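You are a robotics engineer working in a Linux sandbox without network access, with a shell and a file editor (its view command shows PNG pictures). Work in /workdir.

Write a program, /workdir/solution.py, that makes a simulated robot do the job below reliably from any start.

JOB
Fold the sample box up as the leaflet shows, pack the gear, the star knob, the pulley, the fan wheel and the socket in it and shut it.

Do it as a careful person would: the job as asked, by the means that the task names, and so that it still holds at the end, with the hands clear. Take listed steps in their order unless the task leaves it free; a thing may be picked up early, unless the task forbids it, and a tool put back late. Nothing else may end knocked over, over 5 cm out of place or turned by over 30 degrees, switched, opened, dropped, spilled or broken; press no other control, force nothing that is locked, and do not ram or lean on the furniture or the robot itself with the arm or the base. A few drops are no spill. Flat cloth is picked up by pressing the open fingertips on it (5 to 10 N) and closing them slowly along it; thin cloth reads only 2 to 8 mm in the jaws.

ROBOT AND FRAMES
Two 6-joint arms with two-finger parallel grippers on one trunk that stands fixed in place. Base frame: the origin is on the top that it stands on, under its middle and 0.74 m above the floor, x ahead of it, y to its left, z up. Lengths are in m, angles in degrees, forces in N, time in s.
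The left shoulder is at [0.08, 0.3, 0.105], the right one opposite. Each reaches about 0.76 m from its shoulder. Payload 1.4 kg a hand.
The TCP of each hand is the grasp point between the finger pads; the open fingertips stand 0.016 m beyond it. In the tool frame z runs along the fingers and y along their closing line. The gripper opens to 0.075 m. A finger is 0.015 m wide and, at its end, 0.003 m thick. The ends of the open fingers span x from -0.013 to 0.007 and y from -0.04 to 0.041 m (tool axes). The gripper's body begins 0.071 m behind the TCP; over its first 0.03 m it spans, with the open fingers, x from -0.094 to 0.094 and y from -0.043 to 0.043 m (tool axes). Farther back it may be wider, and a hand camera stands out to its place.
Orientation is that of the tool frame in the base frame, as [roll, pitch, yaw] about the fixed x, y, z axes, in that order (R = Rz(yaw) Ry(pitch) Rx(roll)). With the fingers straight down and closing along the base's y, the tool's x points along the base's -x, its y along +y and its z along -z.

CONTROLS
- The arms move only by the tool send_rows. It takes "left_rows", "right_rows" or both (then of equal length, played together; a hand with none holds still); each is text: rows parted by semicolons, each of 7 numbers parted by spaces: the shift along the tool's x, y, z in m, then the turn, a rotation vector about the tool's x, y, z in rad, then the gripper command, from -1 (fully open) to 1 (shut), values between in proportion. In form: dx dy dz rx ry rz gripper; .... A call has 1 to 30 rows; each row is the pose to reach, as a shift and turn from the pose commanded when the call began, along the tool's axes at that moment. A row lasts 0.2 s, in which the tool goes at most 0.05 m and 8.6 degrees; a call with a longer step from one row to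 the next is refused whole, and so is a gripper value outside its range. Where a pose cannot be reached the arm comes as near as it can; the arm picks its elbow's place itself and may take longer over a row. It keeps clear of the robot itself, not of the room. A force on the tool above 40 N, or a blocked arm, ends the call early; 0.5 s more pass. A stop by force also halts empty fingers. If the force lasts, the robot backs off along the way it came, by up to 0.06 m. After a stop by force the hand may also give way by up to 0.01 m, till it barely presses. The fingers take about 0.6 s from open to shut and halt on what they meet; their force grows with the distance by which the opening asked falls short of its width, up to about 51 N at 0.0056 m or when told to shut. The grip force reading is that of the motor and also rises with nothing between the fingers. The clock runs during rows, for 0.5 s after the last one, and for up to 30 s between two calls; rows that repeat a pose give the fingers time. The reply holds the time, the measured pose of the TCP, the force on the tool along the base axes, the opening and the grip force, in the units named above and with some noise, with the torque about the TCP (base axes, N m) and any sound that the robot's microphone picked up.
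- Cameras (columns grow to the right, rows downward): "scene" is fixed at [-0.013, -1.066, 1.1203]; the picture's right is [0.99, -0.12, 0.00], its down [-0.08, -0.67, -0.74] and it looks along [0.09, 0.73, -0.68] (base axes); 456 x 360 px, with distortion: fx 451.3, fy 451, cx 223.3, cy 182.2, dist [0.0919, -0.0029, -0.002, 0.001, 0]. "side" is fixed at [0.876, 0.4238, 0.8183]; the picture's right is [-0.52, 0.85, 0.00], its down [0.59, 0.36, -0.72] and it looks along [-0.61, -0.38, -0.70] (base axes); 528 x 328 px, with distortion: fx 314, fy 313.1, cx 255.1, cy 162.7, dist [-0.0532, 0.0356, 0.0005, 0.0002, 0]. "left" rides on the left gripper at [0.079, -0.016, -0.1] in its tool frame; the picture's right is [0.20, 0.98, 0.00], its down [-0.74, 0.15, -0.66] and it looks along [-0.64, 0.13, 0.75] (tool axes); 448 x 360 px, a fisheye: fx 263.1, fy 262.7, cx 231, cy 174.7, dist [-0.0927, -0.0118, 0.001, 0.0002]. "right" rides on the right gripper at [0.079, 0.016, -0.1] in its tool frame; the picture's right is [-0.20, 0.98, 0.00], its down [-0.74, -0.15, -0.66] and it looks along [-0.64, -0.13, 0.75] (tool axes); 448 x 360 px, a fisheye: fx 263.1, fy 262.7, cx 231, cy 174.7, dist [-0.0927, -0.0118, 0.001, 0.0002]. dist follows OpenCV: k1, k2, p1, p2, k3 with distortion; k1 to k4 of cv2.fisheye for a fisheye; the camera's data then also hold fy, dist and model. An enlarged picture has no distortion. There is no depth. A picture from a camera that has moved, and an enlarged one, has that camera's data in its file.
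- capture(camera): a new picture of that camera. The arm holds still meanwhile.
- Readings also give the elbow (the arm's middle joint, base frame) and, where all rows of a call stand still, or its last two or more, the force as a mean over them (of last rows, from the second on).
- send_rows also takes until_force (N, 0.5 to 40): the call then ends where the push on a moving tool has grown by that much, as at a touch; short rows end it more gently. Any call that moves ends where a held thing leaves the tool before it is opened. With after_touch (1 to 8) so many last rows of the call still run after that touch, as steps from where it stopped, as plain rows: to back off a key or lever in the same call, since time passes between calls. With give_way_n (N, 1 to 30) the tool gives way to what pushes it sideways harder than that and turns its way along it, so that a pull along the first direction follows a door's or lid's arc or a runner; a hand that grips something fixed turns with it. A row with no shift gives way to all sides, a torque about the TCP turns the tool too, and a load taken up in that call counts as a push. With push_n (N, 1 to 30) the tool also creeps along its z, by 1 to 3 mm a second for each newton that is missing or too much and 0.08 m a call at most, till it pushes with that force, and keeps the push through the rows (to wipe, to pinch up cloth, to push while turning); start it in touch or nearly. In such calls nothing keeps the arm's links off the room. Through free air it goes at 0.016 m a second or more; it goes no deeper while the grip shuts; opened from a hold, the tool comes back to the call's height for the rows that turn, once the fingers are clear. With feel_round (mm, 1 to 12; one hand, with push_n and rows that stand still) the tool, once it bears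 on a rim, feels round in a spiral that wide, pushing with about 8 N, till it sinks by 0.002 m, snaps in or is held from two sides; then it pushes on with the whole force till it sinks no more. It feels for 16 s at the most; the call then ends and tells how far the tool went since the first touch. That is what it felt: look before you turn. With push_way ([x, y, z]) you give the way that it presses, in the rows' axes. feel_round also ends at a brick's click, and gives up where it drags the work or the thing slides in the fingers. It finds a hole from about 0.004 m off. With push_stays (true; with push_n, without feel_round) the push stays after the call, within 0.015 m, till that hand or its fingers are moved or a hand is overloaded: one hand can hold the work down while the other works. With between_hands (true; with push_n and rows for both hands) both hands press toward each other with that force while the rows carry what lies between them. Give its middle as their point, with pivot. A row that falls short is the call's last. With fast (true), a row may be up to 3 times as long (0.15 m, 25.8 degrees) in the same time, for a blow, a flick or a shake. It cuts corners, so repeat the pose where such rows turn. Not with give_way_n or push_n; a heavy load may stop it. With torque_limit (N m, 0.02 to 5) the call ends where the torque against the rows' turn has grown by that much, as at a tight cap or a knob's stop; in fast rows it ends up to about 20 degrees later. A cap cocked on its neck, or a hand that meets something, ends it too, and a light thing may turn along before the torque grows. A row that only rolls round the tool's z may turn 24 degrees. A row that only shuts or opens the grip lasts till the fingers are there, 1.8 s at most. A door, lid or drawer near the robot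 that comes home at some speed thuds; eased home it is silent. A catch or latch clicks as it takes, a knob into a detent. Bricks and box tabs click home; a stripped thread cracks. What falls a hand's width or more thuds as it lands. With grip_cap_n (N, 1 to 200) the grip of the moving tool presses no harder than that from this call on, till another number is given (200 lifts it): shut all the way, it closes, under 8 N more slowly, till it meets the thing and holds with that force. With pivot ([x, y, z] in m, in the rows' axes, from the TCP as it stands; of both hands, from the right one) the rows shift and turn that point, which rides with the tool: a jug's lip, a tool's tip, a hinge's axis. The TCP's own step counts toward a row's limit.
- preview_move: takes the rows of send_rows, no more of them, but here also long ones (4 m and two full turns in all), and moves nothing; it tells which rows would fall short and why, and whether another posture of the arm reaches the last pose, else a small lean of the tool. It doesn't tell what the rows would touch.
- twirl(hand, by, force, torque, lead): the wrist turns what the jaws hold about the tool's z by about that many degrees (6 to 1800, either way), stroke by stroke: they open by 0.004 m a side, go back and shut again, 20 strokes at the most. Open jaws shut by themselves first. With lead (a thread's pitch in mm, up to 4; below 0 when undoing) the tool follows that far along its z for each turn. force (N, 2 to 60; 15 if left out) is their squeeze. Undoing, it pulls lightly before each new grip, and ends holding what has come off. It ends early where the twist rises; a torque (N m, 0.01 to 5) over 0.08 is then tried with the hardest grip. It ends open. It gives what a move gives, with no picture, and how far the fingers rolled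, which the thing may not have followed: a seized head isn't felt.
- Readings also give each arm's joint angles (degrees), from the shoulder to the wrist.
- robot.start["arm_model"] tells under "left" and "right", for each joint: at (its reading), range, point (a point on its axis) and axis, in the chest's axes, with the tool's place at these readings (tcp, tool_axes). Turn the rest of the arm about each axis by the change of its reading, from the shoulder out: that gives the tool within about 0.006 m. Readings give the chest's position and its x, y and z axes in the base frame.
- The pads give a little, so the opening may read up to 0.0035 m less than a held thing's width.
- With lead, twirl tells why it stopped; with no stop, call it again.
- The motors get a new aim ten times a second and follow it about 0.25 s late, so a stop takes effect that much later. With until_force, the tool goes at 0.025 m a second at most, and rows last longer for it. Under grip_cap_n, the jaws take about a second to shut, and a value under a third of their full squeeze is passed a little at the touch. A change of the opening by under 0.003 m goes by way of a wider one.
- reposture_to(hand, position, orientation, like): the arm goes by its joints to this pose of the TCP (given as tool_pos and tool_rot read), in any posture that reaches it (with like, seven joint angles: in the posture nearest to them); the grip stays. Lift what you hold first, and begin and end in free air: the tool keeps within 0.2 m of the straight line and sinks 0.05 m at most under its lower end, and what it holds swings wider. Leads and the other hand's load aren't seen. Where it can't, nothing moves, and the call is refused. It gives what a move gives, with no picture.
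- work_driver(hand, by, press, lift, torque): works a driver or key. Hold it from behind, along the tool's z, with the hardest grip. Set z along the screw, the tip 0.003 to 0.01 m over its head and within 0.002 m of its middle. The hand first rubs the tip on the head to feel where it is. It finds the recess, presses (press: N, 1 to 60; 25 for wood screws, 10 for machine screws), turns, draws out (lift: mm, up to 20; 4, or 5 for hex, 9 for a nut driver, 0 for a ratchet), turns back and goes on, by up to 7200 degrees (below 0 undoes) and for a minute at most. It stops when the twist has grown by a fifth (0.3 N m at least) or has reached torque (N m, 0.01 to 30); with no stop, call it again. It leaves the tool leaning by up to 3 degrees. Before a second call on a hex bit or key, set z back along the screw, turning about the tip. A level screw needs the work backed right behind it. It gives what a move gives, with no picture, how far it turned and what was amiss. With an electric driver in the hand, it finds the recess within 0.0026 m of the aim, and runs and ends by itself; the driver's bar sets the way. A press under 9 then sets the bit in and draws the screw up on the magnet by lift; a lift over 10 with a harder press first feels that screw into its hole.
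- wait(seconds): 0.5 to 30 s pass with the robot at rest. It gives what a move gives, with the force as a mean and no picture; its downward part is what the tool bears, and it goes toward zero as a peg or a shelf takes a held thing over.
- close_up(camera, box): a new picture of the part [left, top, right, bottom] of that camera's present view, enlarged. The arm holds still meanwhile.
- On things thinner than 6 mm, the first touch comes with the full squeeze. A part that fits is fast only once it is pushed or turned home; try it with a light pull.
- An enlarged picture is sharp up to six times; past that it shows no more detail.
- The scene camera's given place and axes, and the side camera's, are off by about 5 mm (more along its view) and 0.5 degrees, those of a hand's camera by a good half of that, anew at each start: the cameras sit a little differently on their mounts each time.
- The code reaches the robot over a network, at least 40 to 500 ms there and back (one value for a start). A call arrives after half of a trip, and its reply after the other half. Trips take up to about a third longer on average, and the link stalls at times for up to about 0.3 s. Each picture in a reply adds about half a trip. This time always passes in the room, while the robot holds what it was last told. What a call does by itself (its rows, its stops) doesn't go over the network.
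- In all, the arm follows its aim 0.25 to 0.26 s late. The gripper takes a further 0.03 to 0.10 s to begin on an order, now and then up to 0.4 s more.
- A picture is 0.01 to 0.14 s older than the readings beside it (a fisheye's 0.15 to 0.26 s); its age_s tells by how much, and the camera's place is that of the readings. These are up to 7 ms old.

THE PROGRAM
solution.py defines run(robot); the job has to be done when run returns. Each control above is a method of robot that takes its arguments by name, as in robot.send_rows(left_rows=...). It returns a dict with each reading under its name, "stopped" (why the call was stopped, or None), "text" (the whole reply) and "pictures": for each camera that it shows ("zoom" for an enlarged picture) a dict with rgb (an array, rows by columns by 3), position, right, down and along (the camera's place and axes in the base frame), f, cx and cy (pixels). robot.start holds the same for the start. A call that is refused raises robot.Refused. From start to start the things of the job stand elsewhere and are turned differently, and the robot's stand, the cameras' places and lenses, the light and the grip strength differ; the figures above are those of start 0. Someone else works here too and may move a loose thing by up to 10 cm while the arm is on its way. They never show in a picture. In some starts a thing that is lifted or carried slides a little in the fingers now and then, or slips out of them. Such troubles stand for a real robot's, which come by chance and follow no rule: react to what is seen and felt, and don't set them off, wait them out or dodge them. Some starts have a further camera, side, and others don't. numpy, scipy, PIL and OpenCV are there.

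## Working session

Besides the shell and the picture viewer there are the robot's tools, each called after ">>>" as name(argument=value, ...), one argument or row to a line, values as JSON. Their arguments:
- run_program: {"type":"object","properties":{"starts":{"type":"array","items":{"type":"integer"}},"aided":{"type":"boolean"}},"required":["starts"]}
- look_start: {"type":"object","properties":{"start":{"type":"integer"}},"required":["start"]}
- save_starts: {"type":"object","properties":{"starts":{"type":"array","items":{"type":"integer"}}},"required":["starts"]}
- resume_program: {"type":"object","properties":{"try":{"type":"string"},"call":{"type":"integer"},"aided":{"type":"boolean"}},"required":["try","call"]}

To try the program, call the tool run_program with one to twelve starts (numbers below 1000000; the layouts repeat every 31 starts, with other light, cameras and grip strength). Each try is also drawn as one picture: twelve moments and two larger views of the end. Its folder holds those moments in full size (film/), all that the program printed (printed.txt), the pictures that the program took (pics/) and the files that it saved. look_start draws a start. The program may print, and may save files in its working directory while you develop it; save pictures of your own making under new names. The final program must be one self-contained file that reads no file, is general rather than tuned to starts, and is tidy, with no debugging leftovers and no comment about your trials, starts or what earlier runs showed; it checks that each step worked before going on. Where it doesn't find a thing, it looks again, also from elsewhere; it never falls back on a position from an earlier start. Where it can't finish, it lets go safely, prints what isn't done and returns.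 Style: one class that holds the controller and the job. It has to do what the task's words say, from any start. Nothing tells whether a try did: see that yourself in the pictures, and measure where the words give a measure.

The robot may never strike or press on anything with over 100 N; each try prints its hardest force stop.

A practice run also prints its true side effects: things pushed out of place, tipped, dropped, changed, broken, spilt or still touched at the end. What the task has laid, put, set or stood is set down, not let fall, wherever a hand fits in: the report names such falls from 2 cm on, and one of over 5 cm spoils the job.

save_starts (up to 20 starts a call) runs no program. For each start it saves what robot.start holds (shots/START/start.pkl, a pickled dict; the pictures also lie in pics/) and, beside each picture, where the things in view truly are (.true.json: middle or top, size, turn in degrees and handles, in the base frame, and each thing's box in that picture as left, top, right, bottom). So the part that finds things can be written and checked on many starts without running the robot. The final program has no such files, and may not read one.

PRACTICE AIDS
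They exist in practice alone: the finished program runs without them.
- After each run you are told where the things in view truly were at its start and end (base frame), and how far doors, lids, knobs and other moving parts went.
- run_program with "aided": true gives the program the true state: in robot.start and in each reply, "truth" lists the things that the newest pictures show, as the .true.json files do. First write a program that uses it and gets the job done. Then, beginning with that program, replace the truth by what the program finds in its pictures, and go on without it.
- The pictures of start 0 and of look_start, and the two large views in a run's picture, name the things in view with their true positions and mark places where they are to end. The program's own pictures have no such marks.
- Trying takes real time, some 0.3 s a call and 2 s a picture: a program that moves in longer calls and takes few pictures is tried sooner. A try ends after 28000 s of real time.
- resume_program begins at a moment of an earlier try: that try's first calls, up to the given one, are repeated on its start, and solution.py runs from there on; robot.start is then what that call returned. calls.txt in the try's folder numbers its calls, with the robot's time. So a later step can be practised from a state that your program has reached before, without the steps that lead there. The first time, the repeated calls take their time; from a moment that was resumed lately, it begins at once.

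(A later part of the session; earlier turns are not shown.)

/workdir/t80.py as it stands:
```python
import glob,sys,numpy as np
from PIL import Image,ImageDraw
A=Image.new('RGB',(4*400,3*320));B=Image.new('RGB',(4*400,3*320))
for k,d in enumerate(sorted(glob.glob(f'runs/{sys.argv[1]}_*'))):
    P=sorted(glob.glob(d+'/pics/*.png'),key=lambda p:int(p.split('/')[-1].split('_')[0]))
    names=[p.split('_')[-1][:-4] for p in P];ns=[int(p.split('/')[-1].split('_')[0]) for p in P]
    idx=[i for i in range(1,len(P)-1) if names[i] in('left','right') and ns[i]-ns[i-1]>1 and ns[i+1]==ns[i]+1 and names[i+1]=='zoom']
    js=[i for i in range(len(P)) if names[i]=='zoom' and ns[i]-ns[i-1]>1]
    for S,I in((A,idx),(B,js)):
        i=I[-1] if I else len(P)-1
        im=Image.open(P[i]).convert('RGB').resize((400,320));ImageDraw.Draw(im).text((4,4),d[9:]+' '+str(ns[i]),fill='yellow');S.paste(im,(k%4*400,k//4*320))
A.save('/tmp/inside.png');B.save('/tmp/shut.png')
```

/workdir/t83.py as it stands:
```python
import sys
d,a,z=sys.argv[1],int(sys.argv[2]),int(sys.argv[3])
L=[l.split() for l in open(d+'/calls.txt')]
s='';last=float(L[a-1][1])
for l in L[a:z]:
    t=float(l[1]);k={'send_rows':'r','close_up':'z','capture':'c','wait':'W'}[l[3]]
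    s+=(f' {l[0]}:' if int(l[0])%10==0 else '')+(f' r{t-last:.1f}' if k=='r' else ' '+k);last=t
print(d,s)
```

>>> run_program(
  starts=[302343,220084,611413,64098,466646,521177,618211,46082,240361,500889,857174,530065],
)

```text
start 302343: the program ran to its end; ended at 914 s after 583 calls; force stops 0; side effects: none; picture: runs/067_start302343/film.png
truly, at the start (base frame, m): sample box middle [0.187, -0.006, 0.002], turned 45.0 degrees; gear middle [0.409, 0.382, 0.017], turned -132.0 degrees; sample box inside top [0.186, -0.004, 0.003], turned 45.0 degrees; star knob middle [0.355, 0.323, 0.017], turned -132.0 degrees; pulley middle [0.466, 0.33, 0.017], turned -132.0 degrees; fan wheel middle [0.413, 0.27, 0.017], turned -132.0 degrees; socket middle [0.524, 0.278, 0.017], turned -132.0 degrees; sample board middle [0.435, 0.304, 0.004], turned -132.0 degrees; sample box inner wall middle [0.293, -0.113, 0.002], turned to 0.0 degrees (shut 90.0, open 0.0); sample box wall top middle [0.275, -0.095, 0.002], turned to -0.0 degrees (shut 90.0, open 0.0); sample box right back ear middle [0.196, 0.141, 0.002], turned to 0.0 degrees (shut 90.0, open 0.0); sample box right side middle [0.265, 0.071, 0.002], turned to 0.0 degrees (shut 90.0, open 0.0); sample box left front ear middle [0.181, -0.155, 0.002], turned to -0.0 degrees (shut 90.0, open 0.0); sample box front wall middle [0.257, -0.076, 0.002], turned to -0.0 degrees (shut 90.0, open 0.0); sample box right lid wing middle [0.12, 0.204, 0.002], turned to 0.0 degrees (shut 90.0, open 0.0); sample box right front ear middle [0.336, -0.002, 0.002], turned to -0.0 degrees (shut 90.0, open 0.0)
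truly, at the end (base frame, m): sample box middle [0.311, -0.017, 0.002], turned -1.0 degrees; gear middle [0.263, 0.016, 0.012], turned -125.0 degrees; star knob middle [0.36, 0.015, 0.012], turned -130.0 degrees; pulley middle [0.264, -0.046, 0.012], turned -128.0 degrees; fan wheel middle [0.359, -0.048, 0.012], turned -122.0 degrees; socket middle [0.312, -0.016, 0.012], turned -136.0 degrees; sample board middle [0.435, 0.304, 0.004], turned -132.0 degrees; sample box back wall middle [0.312, 0.061, 0.024], turned to 87.3 degrees (shut 90.0, open 0.0); sample box left back ear middle [0.251, 0.058, 0.024], turned to 89.3 degrees (shut 90.0, open 0.0); sample box lid middle [0.311, -0.01, 0.045], turned to 93.8 degrees (shut 90.0, open 0.0); sample box right lid wing middle [0.392, -0.014, 0.028], turned to 92.8 degrees (shut 90.0, open 0.0); sample box left lid wing middle [0.23, -0.011, 0.028], turned to 92.6 degrees (shut 90.0, open 0.0); sample box right side middle [0.397, -0.018, 0.024], turned to 91.4 degrees (shut 90.0, open 0.0); sample box left side middle [0.224, -0.016, 0.024], turned to 89.3 degrees (shut 90.0, open 0.0)
truly, parts that move: sample box inner wall turns from 90 (shut) to 0 (open) degrees: 0 at the start, 0 to 107.1 on the way, 88.6 at the end; sample box wall top turns from 90 (shut) to 0 (open) degrees: -0 at the start, -0 to 100.9 on the way, 90.5 at the end; sample box right back ear turns from 90 (shut) to 0 (open) degrees: 0 at the start, -15.5 to 153 on the way, 89.4 at the end; sample box right side turns from 90 (shut) to 0 (open) degrees: 0 at the start, 0 to 141.7 on the way, 91.4 at the end; sample box left front ear turns from 90 (shut) to 0 (open) degrees: -0 at the start, -15.6 to 139.4 on the way, 89.6 at the end; sample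 box front wall turns from 90 (shut) to 0 (open) degrees: -0 at the start, -0 to 91.7 on the way, 89.3 at the end; sample box right lid wing turns from 90 (shut) to 0 (open) degrees: 0 at the start, 0 to 162 on the way, 92.8 at the end; sample box right front ear turns from 90 (shut) to 0 (open) degrees: -0 at the start, -15.6 to 141.3 on the way, 89.6 at the end

start 220084: the program ran to its end; ended at 1239 s after 617 calls; force stops 0; side effects: none; picture: runs/067_start220084/film.png
truly, at the start (base frame, m): sample box middle [0.225, 0.061, 0.002], turned 37.0 degrees; gear middle [0.558, 0.211, 0.017], turned 61.0 degrees; sample box inside top [0.224, 0.063, 0.003], turned 37.0 degrees; star knob middle [0.597, 0.281, 0.017], turned 61.0 degrees; pulley middle [0.49, 0.249, 0.017], turned 61.0 degrees; fan wheel middle [0.529, 0.319, 0.017], turned 61.0 degrees; socket middle [0.422, 0.288, 0.017], turned 61.0 degrees; sample board middle [0.515, 0.281, 0.004], turned 61.0 degrees; sample box right back ear middle [0.252, 0.206, 0.002], turned to 0.0 degrees (shut 90.0, open 0.0); sample box right side middle [0.312, 0.127, 0.002], turned to 0.0 degrees (shut 90.0, open 0.0); sample box right lid wing middle [0.185, 0.277, 0.002], turned to 0.0 degrees (shut 90.0, open 0.0); sample box right front ear middle [0.373, 0.046, 0.002], turned to -0.0 degrees (shut 90.0, open 0.0); sample box inner wall middle [0.316, -0.059, 0.002], turned to 0.0 degrees (shut 90.0, open 0.0); sample box wall top middle [0.301, -0.038, 0.002], turned to -0.0 degrees (shut 90.0, open 0.0); sample box back wall middle [0.165, 0.14, 0.002], turned to -0.0 degrees (shut 90.0, open 0.0); sample box left front ear middle [0.2, -0.086, 0.002], turned to -0.0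 degrees (shut 90.0, open 0.0)
truly, at the end (base frame, m): sample box middle [0.311, -0.022, 0.002], turned 0.0 degrees; gear middle [0.261, 0.013, 0.012], turned 60.0 degrees; sample box inside top [0.311, -0.021, 0.003], turned 0.0 degrees; star knob middle [0.359, 0.014, 0.012], turned 56.0 degrees; pulley middle [0.268, -0.051, 0.012], turned 58.0 degrees; fan wheel middle [0.36, -0.051, 0.012], turned 60.0 degrees; socket middle [0.315, -0.02, 0.012], turned 91.0 degrees; sample board middle [0.515, 0.282, 0.004], turned 61.0 degrees; sample box back wall middle [0.311, 0.055, 0.024], turned to 87.3 degrees (shut 90.0, open 0.0); sample box right back ear middle [0.372, 0.051, 0.024], turned to 89.3 degrees (shut 90.0, open 0.0); sample box left back ear middle [0.25, 0.051, 0.024], turned to 89.4 degrees (shut 90.0, open 0.0); sample box lid middle [0.311, -0.015, 0.045], turned to 93.7 degrees (shut 90.0, open 0.0); sample box right lid wing middle [0.391, -0.017, 0.028], turned to 96.6 degrees (shut 90.0, open 0.0); sample box left lid wing middle [0.23, -0.018, 0.028], turned to 94.9 degrees (shut 90.0, open 0.0); sample box right side middle [0.398, -0.022, 0.024], turned to 89.3 degrees (shut 90.0, open 0.0); sample box left side middle [0.224, -0.023, 0.024], turned to 90.1 degrees (shut 90.0, open 0.0)
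truly, parts that move: sample box right back ear turns from 90 (shut) to 0 (open) degrees: 0 at the start, -12 to 151.6 on the way, 89.3 at the end; sample box right side turns from 90 (shut) to 0 (open) degrees: 0 at the start, 0 to 140.2 on the way, 89.3 at the end; sample box right lid wing turns from 90 (shut) to 0 (open) degrees: 0 at the start, 0 to 170.4 on the way, 96.6 at the end; sample box right front ear turns from 90 (shut) to 0 (open) degrees: -0 at the start, -12 to 146.2 on the way, 89.6 at the end; sample box inner wall turns from 90 (shut) to 0 (open) degrees: 0 at the start, 0 to 110.6 on the way, 89.5 at the end; sample box wall top turns from 90 (shut) to 0 (open) degrees: -0 at the start, -0 to 101.3 on the way, 89.6 at the end; sample box back wall turns from 90 (shut) to 0 (open) degrees: -0 at the start, -0.1 to 90.6 on the way, 87.3 at the end; sample box left front ear turns from 90 (shut) to 0 (open) degrees: -0 at the start, -22.3 to 137.3 on the way, 89.6 at the end

start 611413: the program ran to its end; ended at 863 s after 586 calls; force stops 0; side effects: none; picture: runs/067_start611413/film.png
truly, at the start (base frame, m): sample box middle [0.187, -0.006, 0.002], turned 45.0 degrees; gear middle [0.409, 0.382, 0.017], turned -132.0 degrees; sample box inside top [0.186, -0.004, 0.003], turned 45.0 degrees; star knob middle [0.355, 0.323, 0.017], turned -132.0 degrees; pulley middle [0.466, 0.33, 0.017], turned -132.0 degrees; fan wheel middle [0.413, 0.27, 0.017], turned -132.0 degrees; socket middle [0.524, 0.278, 0.017], turned -132.0 degrees; sample board middle [0.435, 0.304, 0.004], turned -132.0 degrees; sample box inner wall middle [0.293, -0.113, 0.002], turned to 0.0 degrees (shut 90.0, open 0.0); sample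 box wall top middle [0.275, -0.095, 0.002], turned to -0.0 degrees (shut 90.0, open 0.0); sample box right back ear middle [0.196, 0.141, 0.002], turned to 0.0 degrees (shut 90.0, open 0.0); sample box right side middle [0.265, 0.071, 0.002], turned to 0.0 degrees (shut 90.0, open 0.0); sample box left front ear middle [0.181, -0.155, 0.002], turned to -0.0 degrees (shut 90.0, open 0.0); sample box front wall middle [0.257, -0.076, 0.002], turned to -0.0 degrees (shut 90.0, open 0.0); sample box right lid wing middle [0.12, 0.204, 0.002], turned to 0.0 degrees (shut 90.0, open 0.0); sample box right front ear middle [0.336, -0.002, 0.002], turned to -0.0 degrees (shut 90.0, open 0.0)
truly, at the end (base frame, m): sample box middle [0.311, -0.019, 0.002], turned 0.0 degrees; gear middle [0.265, 0.013, 0.012], turned -126.0 degrees; star knob middle [0.358, 0.012, 0.012], turned -131.0 degrees; pulley middle [0.265, -0.048, 0.012], turned -132.0 degrees; fan wheel middle [0.359, -0.051, 0.012], turned -131.0 degrees; socket middle [0.312, -0.016, 0.012], turned -151.0 degrees; sample board middle [0.435, 0.304, 0.004], turned -132.0 degrees; sample box back wall middle [0.312, 0.059, 0.024], turned to 87.3 degrees (shut 90.0, open 0.0); sample box left back ear middle [0.251, 0.055, 0.024], turned to 89.4 degrees (shut 90.0, open 0.0); sample box lid middle [0.311, -0.012, 0.044], turned to 94.6 degrees (shut 90.0, open 0.0); sample box right lid wing middle [0.392, -0.015, 0.027], turned to 93.4 degrees (shut 90.0, open 0.0); sample box left lid wing middle [0.23, -0.013, 0.027], turned to 93.2 degrees (shut 90.0, open 0.0); sample box right side middle [0.398, -0.019, 0.024], turned to 90.7 degrees (shut 90.0, open 0.0); sample box left side middle [0.225, -0.018,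 0.024], turned to 89.5 degrees (shut 90.0, open 0.0); sample box left front ear middle [0.253, -0.092, 0.024], turned to 89.6 degrees (shut 90.0, open 0.0)
truly, parts that move: sample box inner wall turns from 90 (shut) to 0 (open) degrees: 0 at the start, 0 to 109.9 on the way, 87.8 at the end; sample box wall top turns from 90 (shut) to 0 (open) degrees: -0 at the start, -0 to 102.5 on the way, 91.3 at the end; sample box right back ear turns from 90 (shut) to 0 (open) degrees: 0 at the start, -19.7 to 150.2 on the way, 89.4 at the end; sample box right side turns from 90 (shut) to 0 (open) degrees: 0 at the start, 0 to 143.1 on the way, 90.7 at the end; sample box left front ear turns from 90 (shut) to 0 (open) degrees: -0 at the start, -21.1 to 143.2 on the way, 89.6 at the end; sample box front wall turns from 90 (shut) to 0 (open) degrees: -0 at the start, -0 to 91.2 on the way, 89.4 at the end; sample box right lid wing turns from 90 (shut) to 0 (open) degrees: 0 at the start, 0 to 163 on the way, 93.4 at the end; sample box right front ear turns from 90 (shut) to 0 (open) degrees: -0 at the start, -19.7 to 143.9 on the way, 89.6 at the end

start 64098: the program ran to its end; ended at 1066 s after 598 calls; force stops 0; side effects: none; picture: runs/067_start64098/film.png
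truly, at the start (base frame, m): sample box middle [0.252, 0.058, 0.002], turned 45.0 degrees; gear middle [0.509, 0.184, 0.017], turned 45.0 degrees; sample box inside top [0.25, 0.06, 0.003], turned 45.0 degrees; star knob middle [0.566, 0.24, 0.017], turned 45.0 degrees; pulley middle [0.454, 0.239, 0.017], turned 45.0 degrees; fan wheel middle [0.51, 0.296, 0.017], turned 45.0 degrees; socket middle [0.399, 0.294, 0.017], turned 45.0 degrees; sample board middle [0.486, 0.263, 0.004], turned 45.0 degrees; sample box right back ear middle [0.258, 0.205, 0.002], turned to 0.0 degrees (shut 90.0, open 0.0); sample box right side middle [0.328, 0.136, 0.002], turned to 0.0 degrees (shut 90.0, open 0.0); sample box right lid wing middle [0.182, 0.267, 0.002], turned to 0.0 degrees (shut 90.0, open 0.0); sample box right front ear middle [0.401, 0.064, 0.002], turned to -0.0 degrees (shut 90.0, open 0.0); sample box inner wall middle [0.359, -0.048, 0.002], turned to 0.0 degrees (shut 90.0, open 0.0); sample box left front ear middle [0.247, -0.091, 0.002], turned to -0.0 degrees (shut 90.0, open 0.0); sample box wall top middle [0.341, -0.03, 0.002], turned to -0.0 degrees (shut 90.0, open 0.0); sample box back wall middle [0.181, 0.128, 0.002], turned to -0.0 degrees (shut 90.0, open 0.0)
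truly, at the end (base frame, m): sample box middle [0.311, -0.02, 0.002], turned 0.0 degrees; gear middle [0.266, 0.016, 0.012], turned 92.0 degrees; sample box inside top [0.311, -0.018, 0.003], turned 0.0 degrees; star knob middle [0.359, 0.015, 0.012], turned 36.0 degrees; pulley middle [0.266, -0.046, 0.012], turned 8.0 degrees; fan wheel middle [0.36, -0.049, 0.012], turned 51.0 degrees; socket middle [0.314, -0.019, 0.012], turned 29.0 degrees; sample board middle [0.486, 0.263, 0.004], turned 45.0 degrees; sample box back wall middle [0.312, 0.058, 0.024], turned to 87.3 degrees (shut 90.0, open 0.0); sample box right back ear middle [0.373, 0.053, 0.024], turned to 89.4 degrees (shut 90.0, open 0.0); sample box left back ear middle [0.251, 0.054, 0.024], turned to 89.4 degrees (shut 90.0, open 0.0); sample box lid middle [0.311, -0.013, 0.045], turned to 93.8 degrees (shut 90.0, open 0.0); sample box right lid wing middle [0.391, -0.016, 0.028], turned to 96.1 degrees (shut 90.0, open 0.0); sample box left lid wing middle [0.23, -0.015, 0.028], turned to 93.3 degrees (shut 90.0, open 0.0); sample box right side middle [0.398, -0.021, 0.024], turned to 89.9 degrees (shut 90.0, open 0.0); sample box left side middle [0.225, -0.019, 0.024], turned to 89.6 degrees (shut 90.0, open 0.0)
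truly, parts that move: sample box right back ear turns from 90 (shut) to 0 (open) degrees: 0 at the start, -16.6 to 157.1 on the way, 89.4 at the end; sample box right side turns from 90 (shut) to 0 (open) degrees: 0 at the start, 0 to 142 on the way, 89.9 at the end; sample box right lid wing turns from 90 (shut) to 0 (open) degrees: 0 at the start, 0 to 167.8 on the way, 96.1 at the end; sample box right front ear turns from 90 (shut) to 0 (open) degrees: -0 at the start, -16.7 to 145.4 on the way, 89.6 at the end; sample box inner wall turns from 90 (shut) to 0 (open) degrees: 0 at the start, 0 to 107.5 on the way, 88 at the end; sample box left front ear turns from 90 (shut) to 0 (open) degrees: -0 at the start, -27.6 to 137.3 on the way, 89.6 at the end; sample box wall top turns from 90 (shut) to 0 (open) degrees: -0 at the start, -0 to 102.5 on the way, 91.1 at the end; sample box back wall turns from 90 (shut) to 0 (open) degrees: -0 at the start, -0.4 to 90.6 on the way, 87.3 at the end
Trying again to fold the right front ear: no posture was found for the arms.

start 466646: the program ran to its end; ended at 940 s after 620 calls; force stops 0; side effects: none; picture: runs/067_start466646/film.png
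truly, at the start (base frame, m): sample box middle [0.214, 0.042, 0.002], turned 62.0 degrees; gear middle [0.636, 0.298, 0.017], turned 138.0 degrees; sample box inside top [0.213, 0.042, 0.003], turned 62.0 degrees; star knob middle [0.576, 0.351, 0.017], turned 138.0 degrees; pulley middle [0.584, 0.24, 0.017], turned 138.0 degrees; fan wheel middle [0.524, 0.293, 0.017], turned 138.0 degrees; socket middle [0.531, 0.182, 0.017], turned 138.0 degrees; sample board middle [0.558, 0.271, 0.004], turned 138.0 degrees; sample box right side middle [0.266, 0.138, 0.002], turned to 0.0 degrees (shut 90.0, open 0.0); sample box right front ear middle [0.356, 0.09, 0.002], turned to -0.0 degrees (shut 90.0, open 0.0); sample box left front ear middle [0.253, -0.103, 0.002], turned to -0.0 degrees (shut 90.0, open 0.0); sample box right back ear middle [0.179, 0.184, 0.002], turned to 0.0 degrees (shut 90.0, open 0.0); sample box inner wall middle [0.347, -0.029, 0.002], turned to 0.0 degrees (shut 90.0, open 0.0); sample box wall top middle [0.325, -0.017, 0.002], turned to -0.0 degrees (shut 90.0, open 0.0); sample box front wall middle [0.302, -0.005, 0.002], turned to -0.0 degrees (shut 90.0, open 0.0); sample box right lid wing middle [0.088, 0.221, 0.002], turned to 0.0 degrees (shut 90.0, open 0.0)
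truly, at the end (base frame, m): sample box middle [0.308, -0.018, 0.002], turned 0.0 degrees; gear middle [0.261, 0.013, 0.012], turned 138.0 degrees; sample box inside top [0.308, -0.017, 0.003], turned 0.0 degrees; star knob middle [0.357, 0.012, 0.012], turned 137.0 degrees; pulley middle [0.263, -0.05, 0.012], turned 131.0 degrees; fan wheel middle [0.358, -0.051, 0.012], turned 144.0 degrees; socket middle [0.308, -0.019, 0.012], turned -179.0 degrees; sample board middle [0.558, 0.271, 0.004], turned 138.0 degrees; sample box back wall middle [0.308, 0.059, 0.024], turned to 87.2 degrees (shut 90.0, open 0.0); sample box right back ear middle [0.369, 0.055, 0.024], turned to 89.4 degrees (shut 90.0, open 0.0); sample box left back ear middle [0.246, 0.055, 0.024], turned to 89.3 degrees (shut 90.0, open 0.0); sample box lid middle [0.308, -0.011, 0.046], turned to 93.4 degrees (shut 90.0, open 0.0); sample box right lid wing middle [0.389, -0.014, 0.029], turned to 92.7 degrees (shut 90.0, open 0.0); sample box right side middle [0.395, -0.018, 0.024], turned to 89.9 degrees (shut 90.0, open 0.0); sample box left lid wing middle [0.226, -0.014, 0.029], turned to 89.8 degrees (shut 90.0, open 0.0); sample box left side middle [0.221, -0.019, 0.024], turned to 89.3 degrees (shut 90.0, open 0.0)
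truly, parts that move: sample box right side turns from 90 (shut) to 0 (open) degrees: 0 at the start, 0 to 141.7 on the way, 89.9 at the end; sample box right front ear turns from 90 (shut) to 0 (open) degrees: -0 at the start, -15.6 to 144.6 on the way, 89.6 at the end; sample box left front ear turns from 90 (shut) to 0 (open) degrees: -0 at the start, -14.1 to 139 on the way, 89.6 at the end; sample box right back ear turns from 90 (shut) to 0 (open) degrees: 0 at the start, -15.5 to 153.2 on the way, 89.4 at the end; sample box inner wall turns from 90 (shut) to 0 (open) degrees: 0 at the start, 0 to 107.6 on the way, 89.8 at the end; sample box wall top turns from 90 (shut) to 0 (open) degrees: -0 at the start, -0.1 to 98.3 on the way, 89.3 at the end; sample box front wall turns from 90 (shut) to 0 (open) degrees: -0 at the start, -0 to 91.4 on the way, 89.3 at the end; sample box right lid wing turns from 90 (shut) to 0 (open) degrees: 0 at the start, 0 to 162.1 on the way, 92.7 at the end

start 521177: the program ran to its end; ended at 974 s after 595 calls; force stops 0; side effects: none; picture: runs/067_start521177/film.png
truly, at the start (base frame, m): sample box middle [0.263, 0.068, 0.002], turned 36.0 degrees; gear middle [0.454, 0.228, 0.017], turned 24.0 degrees; sample box inside top [0.262, 0.07, 0.003], turned 36.0 degrees; star knob middle [0.527, 0.26, 0.017], turned 24.0 degrees; pulley middle [0.423, 0.299, 0.017], turned 24.0 degrees; fan wheel middle [0.496, 0.331, 0.017], turned 24.0 degrees; socket middle [0.391, 0.371, 0.017], turned 24.0 degrees; sample board middle [0.462, 0.31, 0.004], turned 24.0 degrees; sample box right back ear middle [0.295, 0.212, 0.002], turned to 0.0 degrees (shut 90.0, open 0.0); sample box right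 lid wing middle [0.23, 0.285, 0.002], turned to 0.0 degrees (shut 90.0, open 0.0); sample box right side middle [0.352, 0.132, 0.002], turned to 0.0 degrees (shut 90.0, open 0.0); sample box back wall middle [0.206, 0.149, 0.002], turned to -0.0 degrees (shut 90.0, open 0.0); sample box inner wall middle [0.351, -0.054, 0.002], turned to 0.0 degrees (shut 90.0, open 0.0); sample box right front ear middle [0.411, 0.049, 0.002], turned to -0.0 degrees (shut 90.0, open 0.0); sample box lid middle [0.151, 0.225, 0.002], turned to 0.0 degrees (shut 90.0, open 0.0); sample box wall top middle [0.336, -0.034, 0.002], turned to -0.0 degrees (shut 90.0, open 0.0)
truly, at the end (base frame, m): sample box middle [0.312, -0.016, 0.002], turned 1.0 degrees; gear middle [0.265, 0.019, 0.012], turned 56.0 degrees; sample box inside top [0.312, -0.014, 0.003], turned 1.0 degrees; star knob middle [0.36, 0.019, 0.012], turned 25.0 degrees; pulley middle [0.269, -0.043, 0.012], turned 29.0 degrees; fan wheel middle [0.36, -0.044, 0.012], turned 26.0 degrees; socket middle [0.312, -0.013, 0.012], turned 14.0 degrees; sample board middle [0.462, 0.31, 0.004], turned 24.0 degrees; sample box back wall middle [0.311, 0.062, 0.024], turned to 87.2 degrees (shut 90.0, open 0.0); sample box right back ear middle [0.372, 0.059, 0.024], turned to 89.3 degrees (shut 90.0, open 0.0); sample box left back ear middle [0.25, 0.056, 0.024], turned to 89.4 degrees (shut 90.0, open 0.0); sample box lid middle [0.312, -0.009, 0.046], turned to 93.5 degrees (shut 90.0, open 0.0); sample box right lid wing middle [0.393, -0.01, 0.028], turned to 92.6 degrees (shut 90.0, open 0.0); sample box right side middle [0.399, -0.014, 0.024], turned to 89.3 degrees (shut 90.0, open 0.0); sample box left lid wing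 middle [0.23, -0.013, 0.028], turned to 90.2 degrees (shut 90.0, open 0.0); sample box left side middle [0.225, -0.018, 0.024], turned to 89.4 degrees (shut 90.0, open 0.0)
truly, parts that move: sample box right back ear turns from 90 (shut) to 0 (open) degrees: 0 at the start, -21.7 to 150.7 on the way, 89.3 at the end; sample box right lid wing turns from 90 (shut) to 0 (open) degrees: 0 at the start, 0 to 163 on the way, 92.6 at the end; sample box right side turns from 90 (shut) to 0 (open) degrees: 0 at the start, 0 to 143.8 on the way, 89.3 at the end; sample box back wall turns from 90 (shut) to 0 (open) degrees: -0 at the start, -0.1 to 90.8 on the way, 87.2 at the end; sample box inner wall turns from 90 (shut) to 0 (open) degrees: 0 at the start, 0 to 107.1 on the way, 88.9 at the end; sample box right front ear turns from 90 (shut) to 0 (open) degrees: -0 at the start, -21.7 to 148.1 on the way, 89.6 at the end; sample box lid turns from 90 (shut) to 0 (open) degrees: 0 at the start, -0.3 to 93.5 on the way, 93.5 at the end; sample box wall top turns from 90 (shut) to 0 (open) degrees: -0 at the start, -0 to 102.6 on the way, 90.2 at the end

start 618211: the program ran to its end; ended at 887 s after 595 calls; force stops 0; side effects: none; picture: runs/067_start618211/film.png
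truly, at the start (base frame, m): sample box middle [0.22, 0.027, 0.002], turned 44.0 degrees; gear middle [0.446, 0.218, 0.017], turned 48.0 degrees; sample box inside top [0.218, 0.028, 0.003], turned 44.0 degrees; star knob middle [0.5, 0.278, 0.017], turned 48.0 degrees; pulley middle [0.388, 0.271, 0.017], turned 48.0 degrees; fan wheel middle [0.442, 0.33, 0.017], turned 48.0 degrees; socket middle [0.33, 0.323, 0.017], turned 48.0 degrees; sample board middle [0.419, 0.296, 0.004], turned 48.0 degrees; sample box right back ear middle [0.228, 0.173, 0.002], turned to 0.0 degrees (shut 90.0, open 0.0); sample box right side middle [0.298, 0.103, 0.002], turned to 0.0 degrees (shut 90.0, open 0.0); sample box inner wall middle [0.325, -0.081, 0.002], turned to 0.0 degrees (shut 90.0, open 0.0); sample box wall top middle [0.307, -0.063, 0.002], turned to -0.0 degrees (shut 90.0, open 0.0); sample box right lid wing middle [0.153, 0.236, 0.002], turned to 0.0 degrees (shut 90.0, open 0.0); sample box left front ear middle [0.213, -0.122, 0.002], turned to -0.0 degrees (shut 90.0, open 0.0); sample box right front ear middle [0.369, 0.03, 0.002], turned to -0.0 degrees (shut 90.0, open 0.0); sample box front wall middle [0.289, -0.044, 0.002], turned to -0.0 degrees (shut 90.0, open 0.0)
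truly, at the end (base frame, m): sample box middle [0.312, -0.019, 0.002], turned 0.0 degrees; gear middle [0.268, 0.012, 0.012], turned -54.0 degrees; sample box inside top [0.312, -0.018, 0.003], turned 0.0 degrees; star knob middle [0.36, 0.013, 0.012], turned 49.0 degrees; pulley middle [0.266, -0.051, 0.012], turned 30.0 degrees; fan wheel middle [0.362, -0.05, 0.012], turned 61.0 degrees; socket middle [0.314, -0.021, 0.012], turned 31.0 degrees; sample board middle [0.419, 0.296, 0.004], turned 48.0 degrees; sample box back wall middle [0.311, 0.058, 0.024], turned to 87.2 degrees (shut 90.0, open 0.0); sample box right back ear middle [0.373, 0.054, 0.024], turned to 89.3 degrees (shut 90.0, open 0.0); sample box left back ear middle [0.25, 0.054, 0.024], turned to 89.3 degrees (shut 90.0, open 0.0); sample box lid middle [0.312, -0.012, 0.046], turned to 93.3 degrees (shut 90.0, open 0.0); sample box right lid wing middle [0.393, -0.015, 0.029], turned to 92.5 degrees (shut 90.0, open 0.0); sample box left lid wing middle [0.23, -0.015, 0.029], turned to 92.9 degrees (shut 90.0, open 0.0); sample box right side middle [0.398, -0.019, 0.024], turned to 89.2 degrees (shut 90.0, open 0.0); sample box left side middle [0.225, -0.02, 0.024], turned to 89.2 degrees (shut 90.0, open 0.0)
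truly, parts that move: sample box right back ear turns from 90 (shut) to 0 (open) degrees: 0 at the start, -17.2 to 155.5 on the way, 89.3 at the end; sample box right side turns from 90 (shut) to 0 (open) degrees: 0 at the start, 0 to 142.2 on the way, 89.2 at the end; sample box inner wall turns from 90 (shut) to 0 (open) degrees: 0 at the start, 0 to 107.6 on the way, 90.6 at the end; sample box wall top turns from 90 (shut) to 0 (open) degrees: -0 at the start, -0 to 98.5 on the way, 88.5 at the end; sample box right lid wing turns from 90 (shut) to 0 (open) degrees: 0 at the start, 0 to 161.1 on the way, 92.5 at the end; sample box left front ear turns from 90 (shut) to 0 (open) degrees: -0 at the start, -22.7 to 137.6 on the way, 89.6 at the end; sample box right front ear turns from 90 (shut) to 0 (open) degrees: -0 at the start, -17.2 to 145.7 on the way, 89.6 at the end; sample box front wall turns from 90 (shut) to 0 (open) degrees: -0 at the start, -0 to 91.8 on the way, 89.3 at the end

start 46082: the program ran to its end; ended at 897 s after 606 calls; force stops 0; side effects: none; picture: runs/067_start46082/film.png
truly, at the start (base frame, m): sample box middle [0.225, 0.017, 0.002], turned 64.0 degrees; gear middle [0.56, 0.23, 0.017], turned 137.0 degrees; sample box inside top [0.223, 0.018, 0.003], turned 64.0 degrees; star knob middle [0.502, 0.285, 0.017], turned 137.0 degrees; pulley middle [0.506, 0.174, 0.017], turned 137.0 degrees; fan wheel middle [0.448, 0.229, 0.017], turned 137.0 degrees; socket middle [0.453, 0.117, 0.017], turned 137.0 degrees; sample board middle [0.481, 0.205, 0.004], turned 137.0 degrees; sample box left front ear middle [0.269, -0.126, 0.002], turned to -0.0 degrees (shut 90.0, open 0.0); sample box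 right side middle [0.272, 0.115, 0.002], turned to 0.0 degrees (shut 90.0, open 0.0); sample box right front ear middle [0.364, 0.07, 0.002], turned to -0.0 degrees (shut 90.0, open 0.0); sample box inner wall middle [0.36, -0.049, 0.002], turned to 0.0 degrees (shut 90.0, open 0.0); sample box right back ear middle [0.184, 0.158, 0.002], turned to 0.0 degrees (shut 90.0, open 0.0); sample box wall top middle [0.337, -0.038, 0.002], turned to 0.0 degrees (shut 90.0, open 0.0); sample box front wall middle [0.314, -0.027, 0.002], turned to -0.0 degrees (shut 90.0, open 0.0); sample box left side middle [0.177, -0.081, 0.002], turned to 0.0 degrees (shut 90.0, open 0.0)
truly, at the end (base frame, m): sample box middle [0.309, -0.019, 0.002], turned 0.0 degrees; gear middle [0.263, 0.016, 0.012], turned 146.0 degrees; sample box inside top [0.309, -0.017, 0.003], turned 0.0 degrees; star knob middle [0.356, 0.014, 0.012], turned 146.0 degrees; pulley middle [0.261, -0.048, 0.012], turned 115.0 degrees; fan wheel middle [0.358, -0.047, 0.012], turned 132.0 degrees; socket middle [0.309, -0.014, 0.012], turned 135.0 degrees; sample board middle [0.474, 0.202, 0.004], turned 138.0 degrees; sample box back wall middle [0.31, 0.059, 0.024], turned to 87.2 degrees (shut 90.0, open 0.0); sample box right back ear middle [0.371, 0.054, 0.024], turned to 89.3 degrees (shut 90.0, open 0.0); sample box left back ear middle [0.248, 0.055, 0.024], turned to 89.4 degrees (shut 90.0, open 0.0); sample box lid middle [0.309, -0.012, 0.046], turned to 93.5 degrees (shut 90.0, open 0.0); sample box right lid wing middle [0.391, -0.015, 0.028], turned to 90.8 degrees (shut 90.0, open 0.0); sample box left lid wing middle [0.228, -0.014, 0.028], turned to 93.2 degrees (shut 90.0, open 0.0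); sample box right side middle [0.396, -0.019, 0.024], turned to 89.3 degrees (shut 90.0, open 0.0); sample box left side middle [0.223, -0.018, 0.024], turned to 89.8 degrees (shut 90.0, open 0.0)
truly, parts that move: sample box left front ear turns from 90 (shut) to 0 (open) degrees: -0 at the start, -21.5 to 138.6 on the way, 89.6 at the end; sample box right side turns from 90 (shut) to 0 (open) degrees: 0 at the start, 0 to 140.5 on the way, 89.3 at the end; sample box right front ear turns from 90 (shut) to 0 (open) degrees: -0 at the start, -12.6 to 145.7 on the way, 89.6 at the end; sample box inner wall turns from 90 (shut) to 0 (open) degrees: 0 at the start, 0 to 109 on the way, 88.5 at the end; sample box right back ear turns from 90 (shut) to 0 (open) degrees: 0 at the start, -12.6 to 155.4 on the way, 89.3 at the end; sample box wall top turns from 90 (shut) to 0 (open) degrees: 0 at the start, 0 to 100.2 on the way, 90.6 at the end; sample box front wall turns from 90 (shut) to 0 (open) degrees: -0 at the start, -0 to 91.9 on the way, 89.3 at the end; sample box left side turns from 90 (shut) to 0 (open) degrees: 0 at the start, 0 to 143.7 on the way, 89.8 at the end

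start 240361: the program ran to its end; ended at 961 s after 597 calls; force stops 0; side effects: none; picture: runs/067_start240361/film.png
truly, at the start (base frame, m): sample box middle [0.227, 0.026, 0.002], turned 13.0 degrees; gear middle [0.428, 0.408, 0.017], turned -109.0 degrees; sample box inside top [0.227, 0.028, 0.003], turned 13.0 degrees; star knob middle [0.402, 0.332, 0.017], turned -109.0 degrees; pulley middle [0.502, 0.383, 0.017], turned -109.0 degrees; fan wheel middle [0.476, 0.307, 0.017], turned -109.0 degrees; socket middle [0.576, 0.357, 0.017], turned -109.0 degrees; sample board middle [0.483, 0.347, 0.004], turned -109.0 degrees; sample box right lid wing middle [0.28, 0.239, 0.002], turned to 0.0 degrees (shut 90.0, open 0.0); sample box right back ear middle [0.311, 0.147, 0.002], turned to 0.0 degrees (shut 90.0, open 0.0); sample box inner wall middle [0.262, -0.121, 0.002], turned to 0.0 degrees (shut 90.0, open 0.0); sample box lid middle [0.184, 0.214, 0.002], turned to 0.0 degrees (shut 90.0, open 0.0); sample box lid flap middle [0.163, 0.301, 0.002], turned to 0.0 degrees (shut 90.0, open 0.0); sample box wall top middle [0.256, -0.096, 0.002], turned to -0.0 degrees (shut 90.0, open 0.0); sample box right front ear middle [0.357, -0.049, 0.002], turned to -0.0 degrees (shut 90.0, open 0.0); sample box right side middle [0.334, 0.051, 0.002], turned to 0.0 degrees (shut 90.0, open 0.0)
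truly, at the end (base frame, m): sample box middle [0.311, -0.016, 0.002], turned 0.0 degrees; gear middle [0.265, 0.018, 0.012], turned -102.0 degrees; sample box inside top [0.311, -0.014, 0.003], turned 0.0 degrees; star knob middle [0.359, 0.016, 0.012], turned -103.0 degrees; pulley middle [0.269, -0.044, 0.012], turned -117.0 degrees; fan wheel middle [0.36, -0.047, 0.012], turned -109.0 degrees; socket middle [0.312, -0.013, 0.012], turned -75.0 degrees; sample board middle [0.483, 0.347, 0.004], turned -109.0 degrees; sample box back wall middle [0.311, 0.062, 0.024], turned to 87.3 degrees (shut 90.0, open 0.0); sample box right back ear middle [0.372, 0.057, 0.024], turned to 89.4 degrees (shut 90.0, open 0.0); sample box left back ear middle [0.25, 0.058, 0.024], turned to 89.4 degrees (shut 90.0, open 0.0); sample box lid middle [0.311, -0.009, 0.045], turned to 94.1 degrees (shut 90.0, open 0.0); sample box right lid wing middle [0.392, -0.011, 0.028], turned to 94.7 degrees (shut 90.0, open 0.0); sample box left lid wing middle [0.23, -0.011, 0.028], turned to 92.4 degrees (shut 90.0, open 0.0); sample box right side middle [0.397, -0.016, 0.024], turned to 90.2 degrees (shut 90.0, open 0.0); sample box left side middle [0.224, -0.016, 0.024], turned to 89.6 degrees (shut 90.0, open 0.0)
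truly, parts that move: sample box right lid wing turns from 90 (shut) to 0 (open) degrees: 0 at the start, 0 to 165.2 on the way, 94.7 at the end; sample box right back ear turns from 90 (shut) to 0 (open) degrees: 0 at the start, -19 to 160.5 on the way, 89.4 at the end; sample box inner wall turns from 90 (shut) to 0 (open) degrees: 0 at the start, 0 to 108.3 on the way, 88.4 at the end; sample box lid turns from 90 (shut) to 0 (open) degrees: 0 at the start, -0.4 to 94.1 on the way, 94.1 at the end; sample box lid flap turns from 90 (shut) to 0 (open) degrees: 0 at the start, 0 to 104.4 on the way, 85.5 at the end; sample box wall top turns from 90 (shut) to 0 (open) degrees: -0 at the start, -0 to 98.7 on the way, 90.7 at the end; sample box right front ear turns from 90 (shut) to 0 (open) degrees: -0 at the start, -19 to 143.8 on the way, 89.6 at the end; sample box right side turns from 90 (shut) to 0 (open) degrees: 0 at the start, 0 to 142.8 on the way, 90.2 at the end

start 500889: the program ran to its end; ended at 903 s after 596 calls; force stops 0; side effects: none; picture: runs/067_start500889/film.png
truly, at the start (base frame, m): sample box middle [0.248, 0.058, 0.002], turned 24.0 degrees; gear middle [0.548, 0.373, 0.017], turned 134.0 degrees; sample box inside top [0.248, 0.06, 0.003], turned 24.0 degrees; star knob middle [0.492, 0.43, 0.017], turned 134.0 degrees; pulley middle [0.492, 0.318, 0.017], turned 134.0 degrees; fan wheel middle [0.436, 0.375, 0.017], turned 134.0 degrees; socket middle [0.436, 0.264, 0.017], turned 134.0 degrees; sample box lid flap middle [0.132, 0.316, 0.002], turned to 0.0 degrees (shut 90.0, open 0.0); sample box inner wall middle [0.31, -0.079, 0.002], turned to 0.0 degrees (shut 90.0, open 0.0); sample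 box wall top middle [0.3, -0.056, 0.002], turned to -0.0 degrees (shut 90.0, open 0.0); sample box right lid wing middle [0.258, 0.278, 0.002], turned to 0.0 degrees (shut 90.0, open 0.0); sample box front wall middle [0.289, -0.032, 0.002], turned to -0.0 degrees (shut 90.0, open 0.0); sample box lid middle [0.169, 0.234, 0.002], turned to 0.0 degrees (shut 90.0, open 0.0); sample box left front ear middle [0.191, -0.079, 0.002], turned to -0.0 degrees (shut 90.0, open 0.0); sample box right front ear middle [0.389, 0.01, 0.002], turned to -0.0 degrees (shut 90.0, open 0.0); sample box left lid wing middle [0.077, 0.196, 0.002], turned to 0.0 degrees (shut 90.0, open 0.0)
truly, at the end (base frame, m): sample box middle [0.306, -0.021, 0.002], turned 0.0 degrees; gear middle [0.258, 0.012, 0.012], turned 143.0 degrees; sample box inside top [0.306, -0.019, 0.003], turned 0.0 degrees; star knob middle [0.35, 0.012, 0.012], turned 133.0 degrees; pulley middle [0.26, -0.05, 0.012], turned 93.0 degrees; fan wheel middle [0.35, -0.05, 0.012], turned 143.0 degrees; socket middle [0.305, -0.018, 0.012], turned -180.0 degrees; sample board middle [0.468, 0.351, 0.004], turned 134.0 degrees; sample box back wall middle [0.305, 0.057, 0.024], turned to 87.3 degrees (shut 90.0, open 0.0); sample box right back ear middle [0.367, 0.053, 0.024], turned to 89.4 degrees (shut 90.0, open 0.0); sample box left back ear middle [0.244, 0.052, 0.024], turned to 89.4 degrees (shut 90.0, open 0.0); sample box lid middle [0.306, -0.014, 0.045], turned to 93.7 degrees (shut 90.0, open 0.0); sample box right lid wing middle [0.386, -0.016, 0.028], turned to 94.9 degrees (shut 90.0, open 0.0); sample box right side middle [0.392, -0.021, 0.024], turned to 89.6 degrees (shut 90.0, open 0.0);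 sample box left lid wing middle [0.224, -0.017, 0.028], turned to 91.3 degrees (shut 90.0, open 0.0); sample box left side middle [0.219, -0.021, 0.024], turned to 89.3 degrees (shut 90.0, open 0.0)
truly, parts that move: sample box lid flap turns from 90 (shut) to 0 (open) degrees: 0 at the start, 0 to 106.5 on the way, 85.8 at the end; sample box inner wall turns from 90 (shut) to 0 (open) degrees: 0 at the start, 0 to 110.1 on the way, 90 at the end; sample box wall top turns from 90 (shut) to 0 (open) degrees: -0 at the start, -0 to 104 on the way, 89.1 at the end; sample box right lid wing turns from 90 (shut) to 0 (open) degrees: 0 at the start, 0 to 164.6 on the way, 94.9 at the end; sample box front wall turns from 90 (shut) to 0 (open) degrees: -0 at the start, -0.1 to 91.9 on the way, 89.3 at the end; sample box lid turns from 90 (shut) to 0 (open) degrees: 0 at the start, -0.6 to 93.7 on the way, 93.7 at the end; sample box left front ear turns from 90 (shut) to 0 (open) degrees: -0 at the start, -20.3 to 137.5 on the way, 89.6 at the end; sample box right front ear turns from 90 (shut) to 0 (open) degrees: -0 at the start, -17.2 to 148.7 on the way, 89.6 at the end

start 857174: the program ran to its end; ended at 946 s after 611 calls; force stops 0; side effects: none; picture: runs/067_start857174/film.png
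truly, at the start (base frame, m): sample box middle [0.215, 0.021, 0.002], turned 75.0 degrees; gear middle [0.401, 0.226, 0.017], turned 45.0 degrees; sample box inside top [0.214, 0.022, 0.003], turned 75.0 degrees; star knob middle [0.457, 0.283, 0.017], turned 45.0 degrees; pulley middle [0.345, 0.281, 0.017], turned 45.0 degrees; fan wheel middle [0.402, 0.338, 0.017], turned 45.0 degrees; socket middle [0.29, 0.336, 0.017], turned 45.0 degrees; sample board middle [0.378, 0.305, 0.004], turned 45.0 degrees; sample box right front ear middle [0.341, 0.101, 0.002], turned to -0.0 degrees (shut 90.0, open 0.0); sample box left front ear middle [0.286, -0.11, 0.002], turned to -0.0 degrees (shut 90.0, open 0.0); sample box right side middle [0.243, 0.127, 0.002], turned to 0.0 degrees (shut 90.0, open 0.0); sample box inner wall middle [0.361, -0.017, 0.002], turned to 0.0 degrees (shut 90.0, open 0.0); sample box right back ear middle [0.147, 0.151, 0.002], turned to 0.0 degrees (shut 90.0, open 0.0); sample box wall top middle [0.336, -0.01, 0.002], turned to -0.0 degrees (shut 90.0, open 0.0); sample box left side middle [0.188, -0.084, 0.002], turned to 0.0 degrees (shut 90.0, open 0.0); sample box front wall middle [0.311, -0.004, 0.002], turned to -0.0 degrees (shut 90.0, open 0.0)
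truly, at the end (base frame, m): sample box middle [0.308, -0.021, 0.002], turned 1.0 degrees; gear middle [0.262, 0.011, 0.012], turned 10.0 degrees; sample box inside top [0.308, -0.019, 0.003], turned 1.0 degrees; sample board middle [0.378, 0.305, 0.004], turned 45.0 degrees; sample box back wall middle [0.307, 0.057, 0.024], turned to 87.3 degrees (shut 90.0, open 0.0); sample box right back ear middle [0.368, 0.054, 0.024], turned to 89.4 degrees (shut 90.0, open 0.0); sample box left back ear middle [0.246, 0.051, 0.024], turned to 89.3 degrees (shut 90.0, open 0.0); sample box lid middle [0.308, -0.014, 0.045], turned to 93.8 degrees (shut 90.0, open 0.0); sample box right lid wing middle [0.389, -0.015, 0.028], turned to 92.8 degrees (shut 90.0, open 0.0); sample box right side middle [0.395, -0.019, 0.024], turned to 89.4 degrees (shut 90.0, open 0.0); sample box left lid wing middle [0.227, -0.018, 0.028], turned to 93.2 degrees (shut 90.0, open 0.0); sample box left side middle [0.222, -0.022, 0.024], turned to 89.3 degrees (shut 90.0, open 0.0)
truly, parts that move: sample box right front ear turns from 90 (shut) to 0 (open) degrees: -0 at the start, -16.6 to 144.1 on the way, 89.6 at the end; sample box left front ear turns from 90 (shut) to 0 (open) degrees: -0 at the start, -17.9 to 136.8 on the way, 89.6 at the end; sample box right side turns from 90 (shut) to 0 (open) degrees: 0 at the start, 0 to 142 on the way, 89.4 at the end; sample box inner wall turns from 90 (shut) to 0 (open) degrees: 0 at the start, 0 to 106.4 on the way, 89.6 at the end; sample box right back ear turns from 90 (shut) to 0 (open) degrees: 0 at the start, -16.6 to 157.6 on the way, 89.4 at the end; sample box wall top turns from 90 (shut) to 0 (open) degrees: -0 at the start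, -0 to 99.2 on the way, 89.5 at the end; sample box left side turns from 90 (shut) to 0 (open) degrees: 0 at the start, 0 to 142.4 on the way, 89.3 at the end; sample box front wall turns from 90 (shut) to 0 (open) degrees: -0 at the start, -0 to 91.8 on the way, 89.3 at the end

start 530065: the program ran to its end; ended at 1060 s after 625 calls; force stops 0; side effects: none; picture: runs/067_start530065/film.png
truly, at the start (base frame, m): sample box middle [0.213, 0.012, 0.002], turned 50.0 degrees; gear middle [0.501, 0.287, 0.017], turned 131.0 degrees; sample box inside top [0.212, 0.013, 0.003], turned 50.0 degrees; star knob middle [0.449, 0.347, 0.017], turned 131.0 degrees; pulley middle [0.443, 0.235, 0.017], turned 131.0 degrees; fan wheel middle [0.39, 0.296, 0.017], turned 131.0 degrees; socket middle [0.384, 0.184, 0.017], turned 131.0 degrees; sample board middle [0.421, 0.269, 0.004], turned 131.0 degrees; sample box inner wall middle [0.328, -0.086, 0.002], turned to 0.0 degrees (shut 90.0, open 0.0); sample box right side middle [0.284, 0.095, 0.002], turned to 0.0 degrees (shut 90.0, open 0.0); sample box right back ear middle [0.208, 0.158, 0.002], turned to 0.0 degrees (shut 90.0, open 0.0); sample box left front ear middle [0.221, -0.137, 0.002], turned to -0.0 degrees (shut 90.0, open 0.0); sample box wall top middle [0.309, -0.069, 0.002], turned to -0.0 degrees (shut 90.0, open 0.0); sample box front wall middle [0.289, -0.053, 0.002], turned to -0.0 degrees (shut 90.0, open 0.0); sample box right front ear middle [0.361, 0.029, 0.002], turned to -0.0 degrees (shut 90.0, open 0.0); sample box right lid wing middle [0.127, 0.214, 0.002], turned to 0.0 degrees (shut 90.0, open 0.0)
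truly, at the end (base frame, m): sample box middle [0.308, -0.017, 0.002], turned 0.0 degrees; gear middle [0.266, 0.016, 0.012], turned 9.0 degrees; sample box inside top [0.308, -0.016, 0.003], turned 0.0 degrees; star knob middle [0.355, 0.016, 0.012], turned 86.0 degrees; pulley middle [0.261, -0.047, 0.012], turned 63.0 degrees; fan wheel middle [0.356, -0.046, 0.012], turned 88.0 degrees; socket middle [0.309, -0.015, 0.012], turned 179.0 degrees; sample board middle [0.418, 0.266, 0.004], turned 131.0 degrees; sample box back wall middle [0.307, 0.06, 0.024], turned to 87.3 degrees (shut 90.0, open 0.0); sample box right back ear middle [0.368, 0.057, 0.024], turned to 89.4 degrees (shut 90.0, open 0.0); sample box left back ear middle [0.246, 0.056, 0.024], turned to 89.4 degrees (shut 90.0, open 0.0); sample box lid middle [0.308, -0.01, 0.046], turned to 93.5 degrees (shut 90.0, open 0.0); sample box right lid wing middle [0.389, -0.012, 0.028], turned to 91.5 degrees (shut 90.0, open 0.0); sample box right side middle [0.394, -0.017, 0.024], turned to 89.8 degrees (shut 90.0, open 0.0); sample box left lid wing middle [0.227, -0.013, 0.028], turned to 94.3 degrees (shut 90.0, open 0.0); sample box left side middle [0.221, -0.018, 0.024], turned to 89.5 degrees (shut 90.0, open 0.0)
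truly, parts that move: sample box inner wall turns from 90 (shut) to 0 (open) degrees: 0 at the start, 0 to 109 on the way, 89.3 at the end; sample box right side turns from 90 (shut) to 0 (open) degrees: 0 at the start, 0 to 142.6 on the way, 89.8 at the end; sample box right back ear turns from 90 (shut) to 0 (open) degrees: 0 at the start, -18.1 to 157.2 on the way, 89.4 at the end; sample box left front ear turns from 90 (shut) to 0 (open) degrees: -0 at the start, -14.8 to 137.4 on the way, 89.6 at the end; sample box wall top turns from 90 (shut) to 0 (open) degrees: -0 at the start, -0 to 101.4 on the way, 89.8 at the end; sample box front wall turns from 90 (shut) to 0 (open) degrees: -0 at the start, -0 to 92 on the way, 89.3 at the end; sample box right front ear turns from 90 (shut) to 0 (open) degrees: -0 at the start, -18.1 to 146.1 on the way, 89.6 at the end; sample box right lid wing turns from 90 (shut) to 0 (open) degrees: 0 at the start, 0 to 160.9 on the way, 91.5 at the end
```

```bash
cd /workdir && python3 t80.py 067 && grep -H . runs/067_*/printed.txt; cmp solution.py runs/067_start530065/solution.py && echo "solution.py is the file that ran"; sed -n 1,28p solution.py; echo ...; grep -nE "open\(|pickle|truth|\.save|imwrite|self\.note|self\.mark|^class |print\(" solution.py; grep -n "#" solution.py | grep -v -- "-----"; python3 t83.py runs/067_start64098 125 185
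```

```text
runs/067_start64098/printed.txt:Trying again to fold the right front ear: no posture was found for the arms.
solution.py is the file that ran
"""Fold a roll-end mailer box, pack five parts in it and shut it.

Lengths are in mm, angles in degrees (joint angles in rad), forces in N. A hand's pose is that of its
fingertips. The box frame lies under the middle of the box's floor, with y toward the lid and z up.
"""
import re
from collections import namedtuple
from contextlib import suppress
from copy import copy
from functools import partial
from itertools import product

import cv2
import numpy as np
from scipy.ndimage import gaussian_filter, map_coordinates, maximum_filter
from scipy.optimize import least_squares
from scipy.spatial.distance import cdist

X, Y, Z = np.eye(3)

# Raised where a step cannot be done.
Trouble = RuntimeError


# ---------------------------------------------------------------- poses

def unit(v):
    v = np.asarray(v, float)
...
751:class BoxPacker:
1168:                print(f'Looking again: {trouble}.')
1956:                    print(f'Trying again to {task.what}: {trouble}.')
2007:            print(f'Not finished: {trouble}.')
21:# Raised where a step cannot be done.
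147:# Balls (link, x, y, z, radius) that cover upper arm, forearm, wrist and hand, without the fingers.
299:# Where each part goes in the box.
1337:    # A step first yields its plan, without moving. Resumed with the hands in place, it does the work.
runs/067_start64098  r3.3 z z c 130: r6.4 r2.6 r1.9 z z c r2.0 r3.6 r3.0 r1.4 140: r1.6 z z c r4.1 r7.0 z z c r3.9 150: r3.4 z z c r5.2 W r3.9 z z c 160: r2.7 W z z c r7.0 r2.1 W r5.1 z 170: z c r4.4 r4.7 r5.4 z z c r3.8 r3.0 180: z z c r5.8 W r4.0
```

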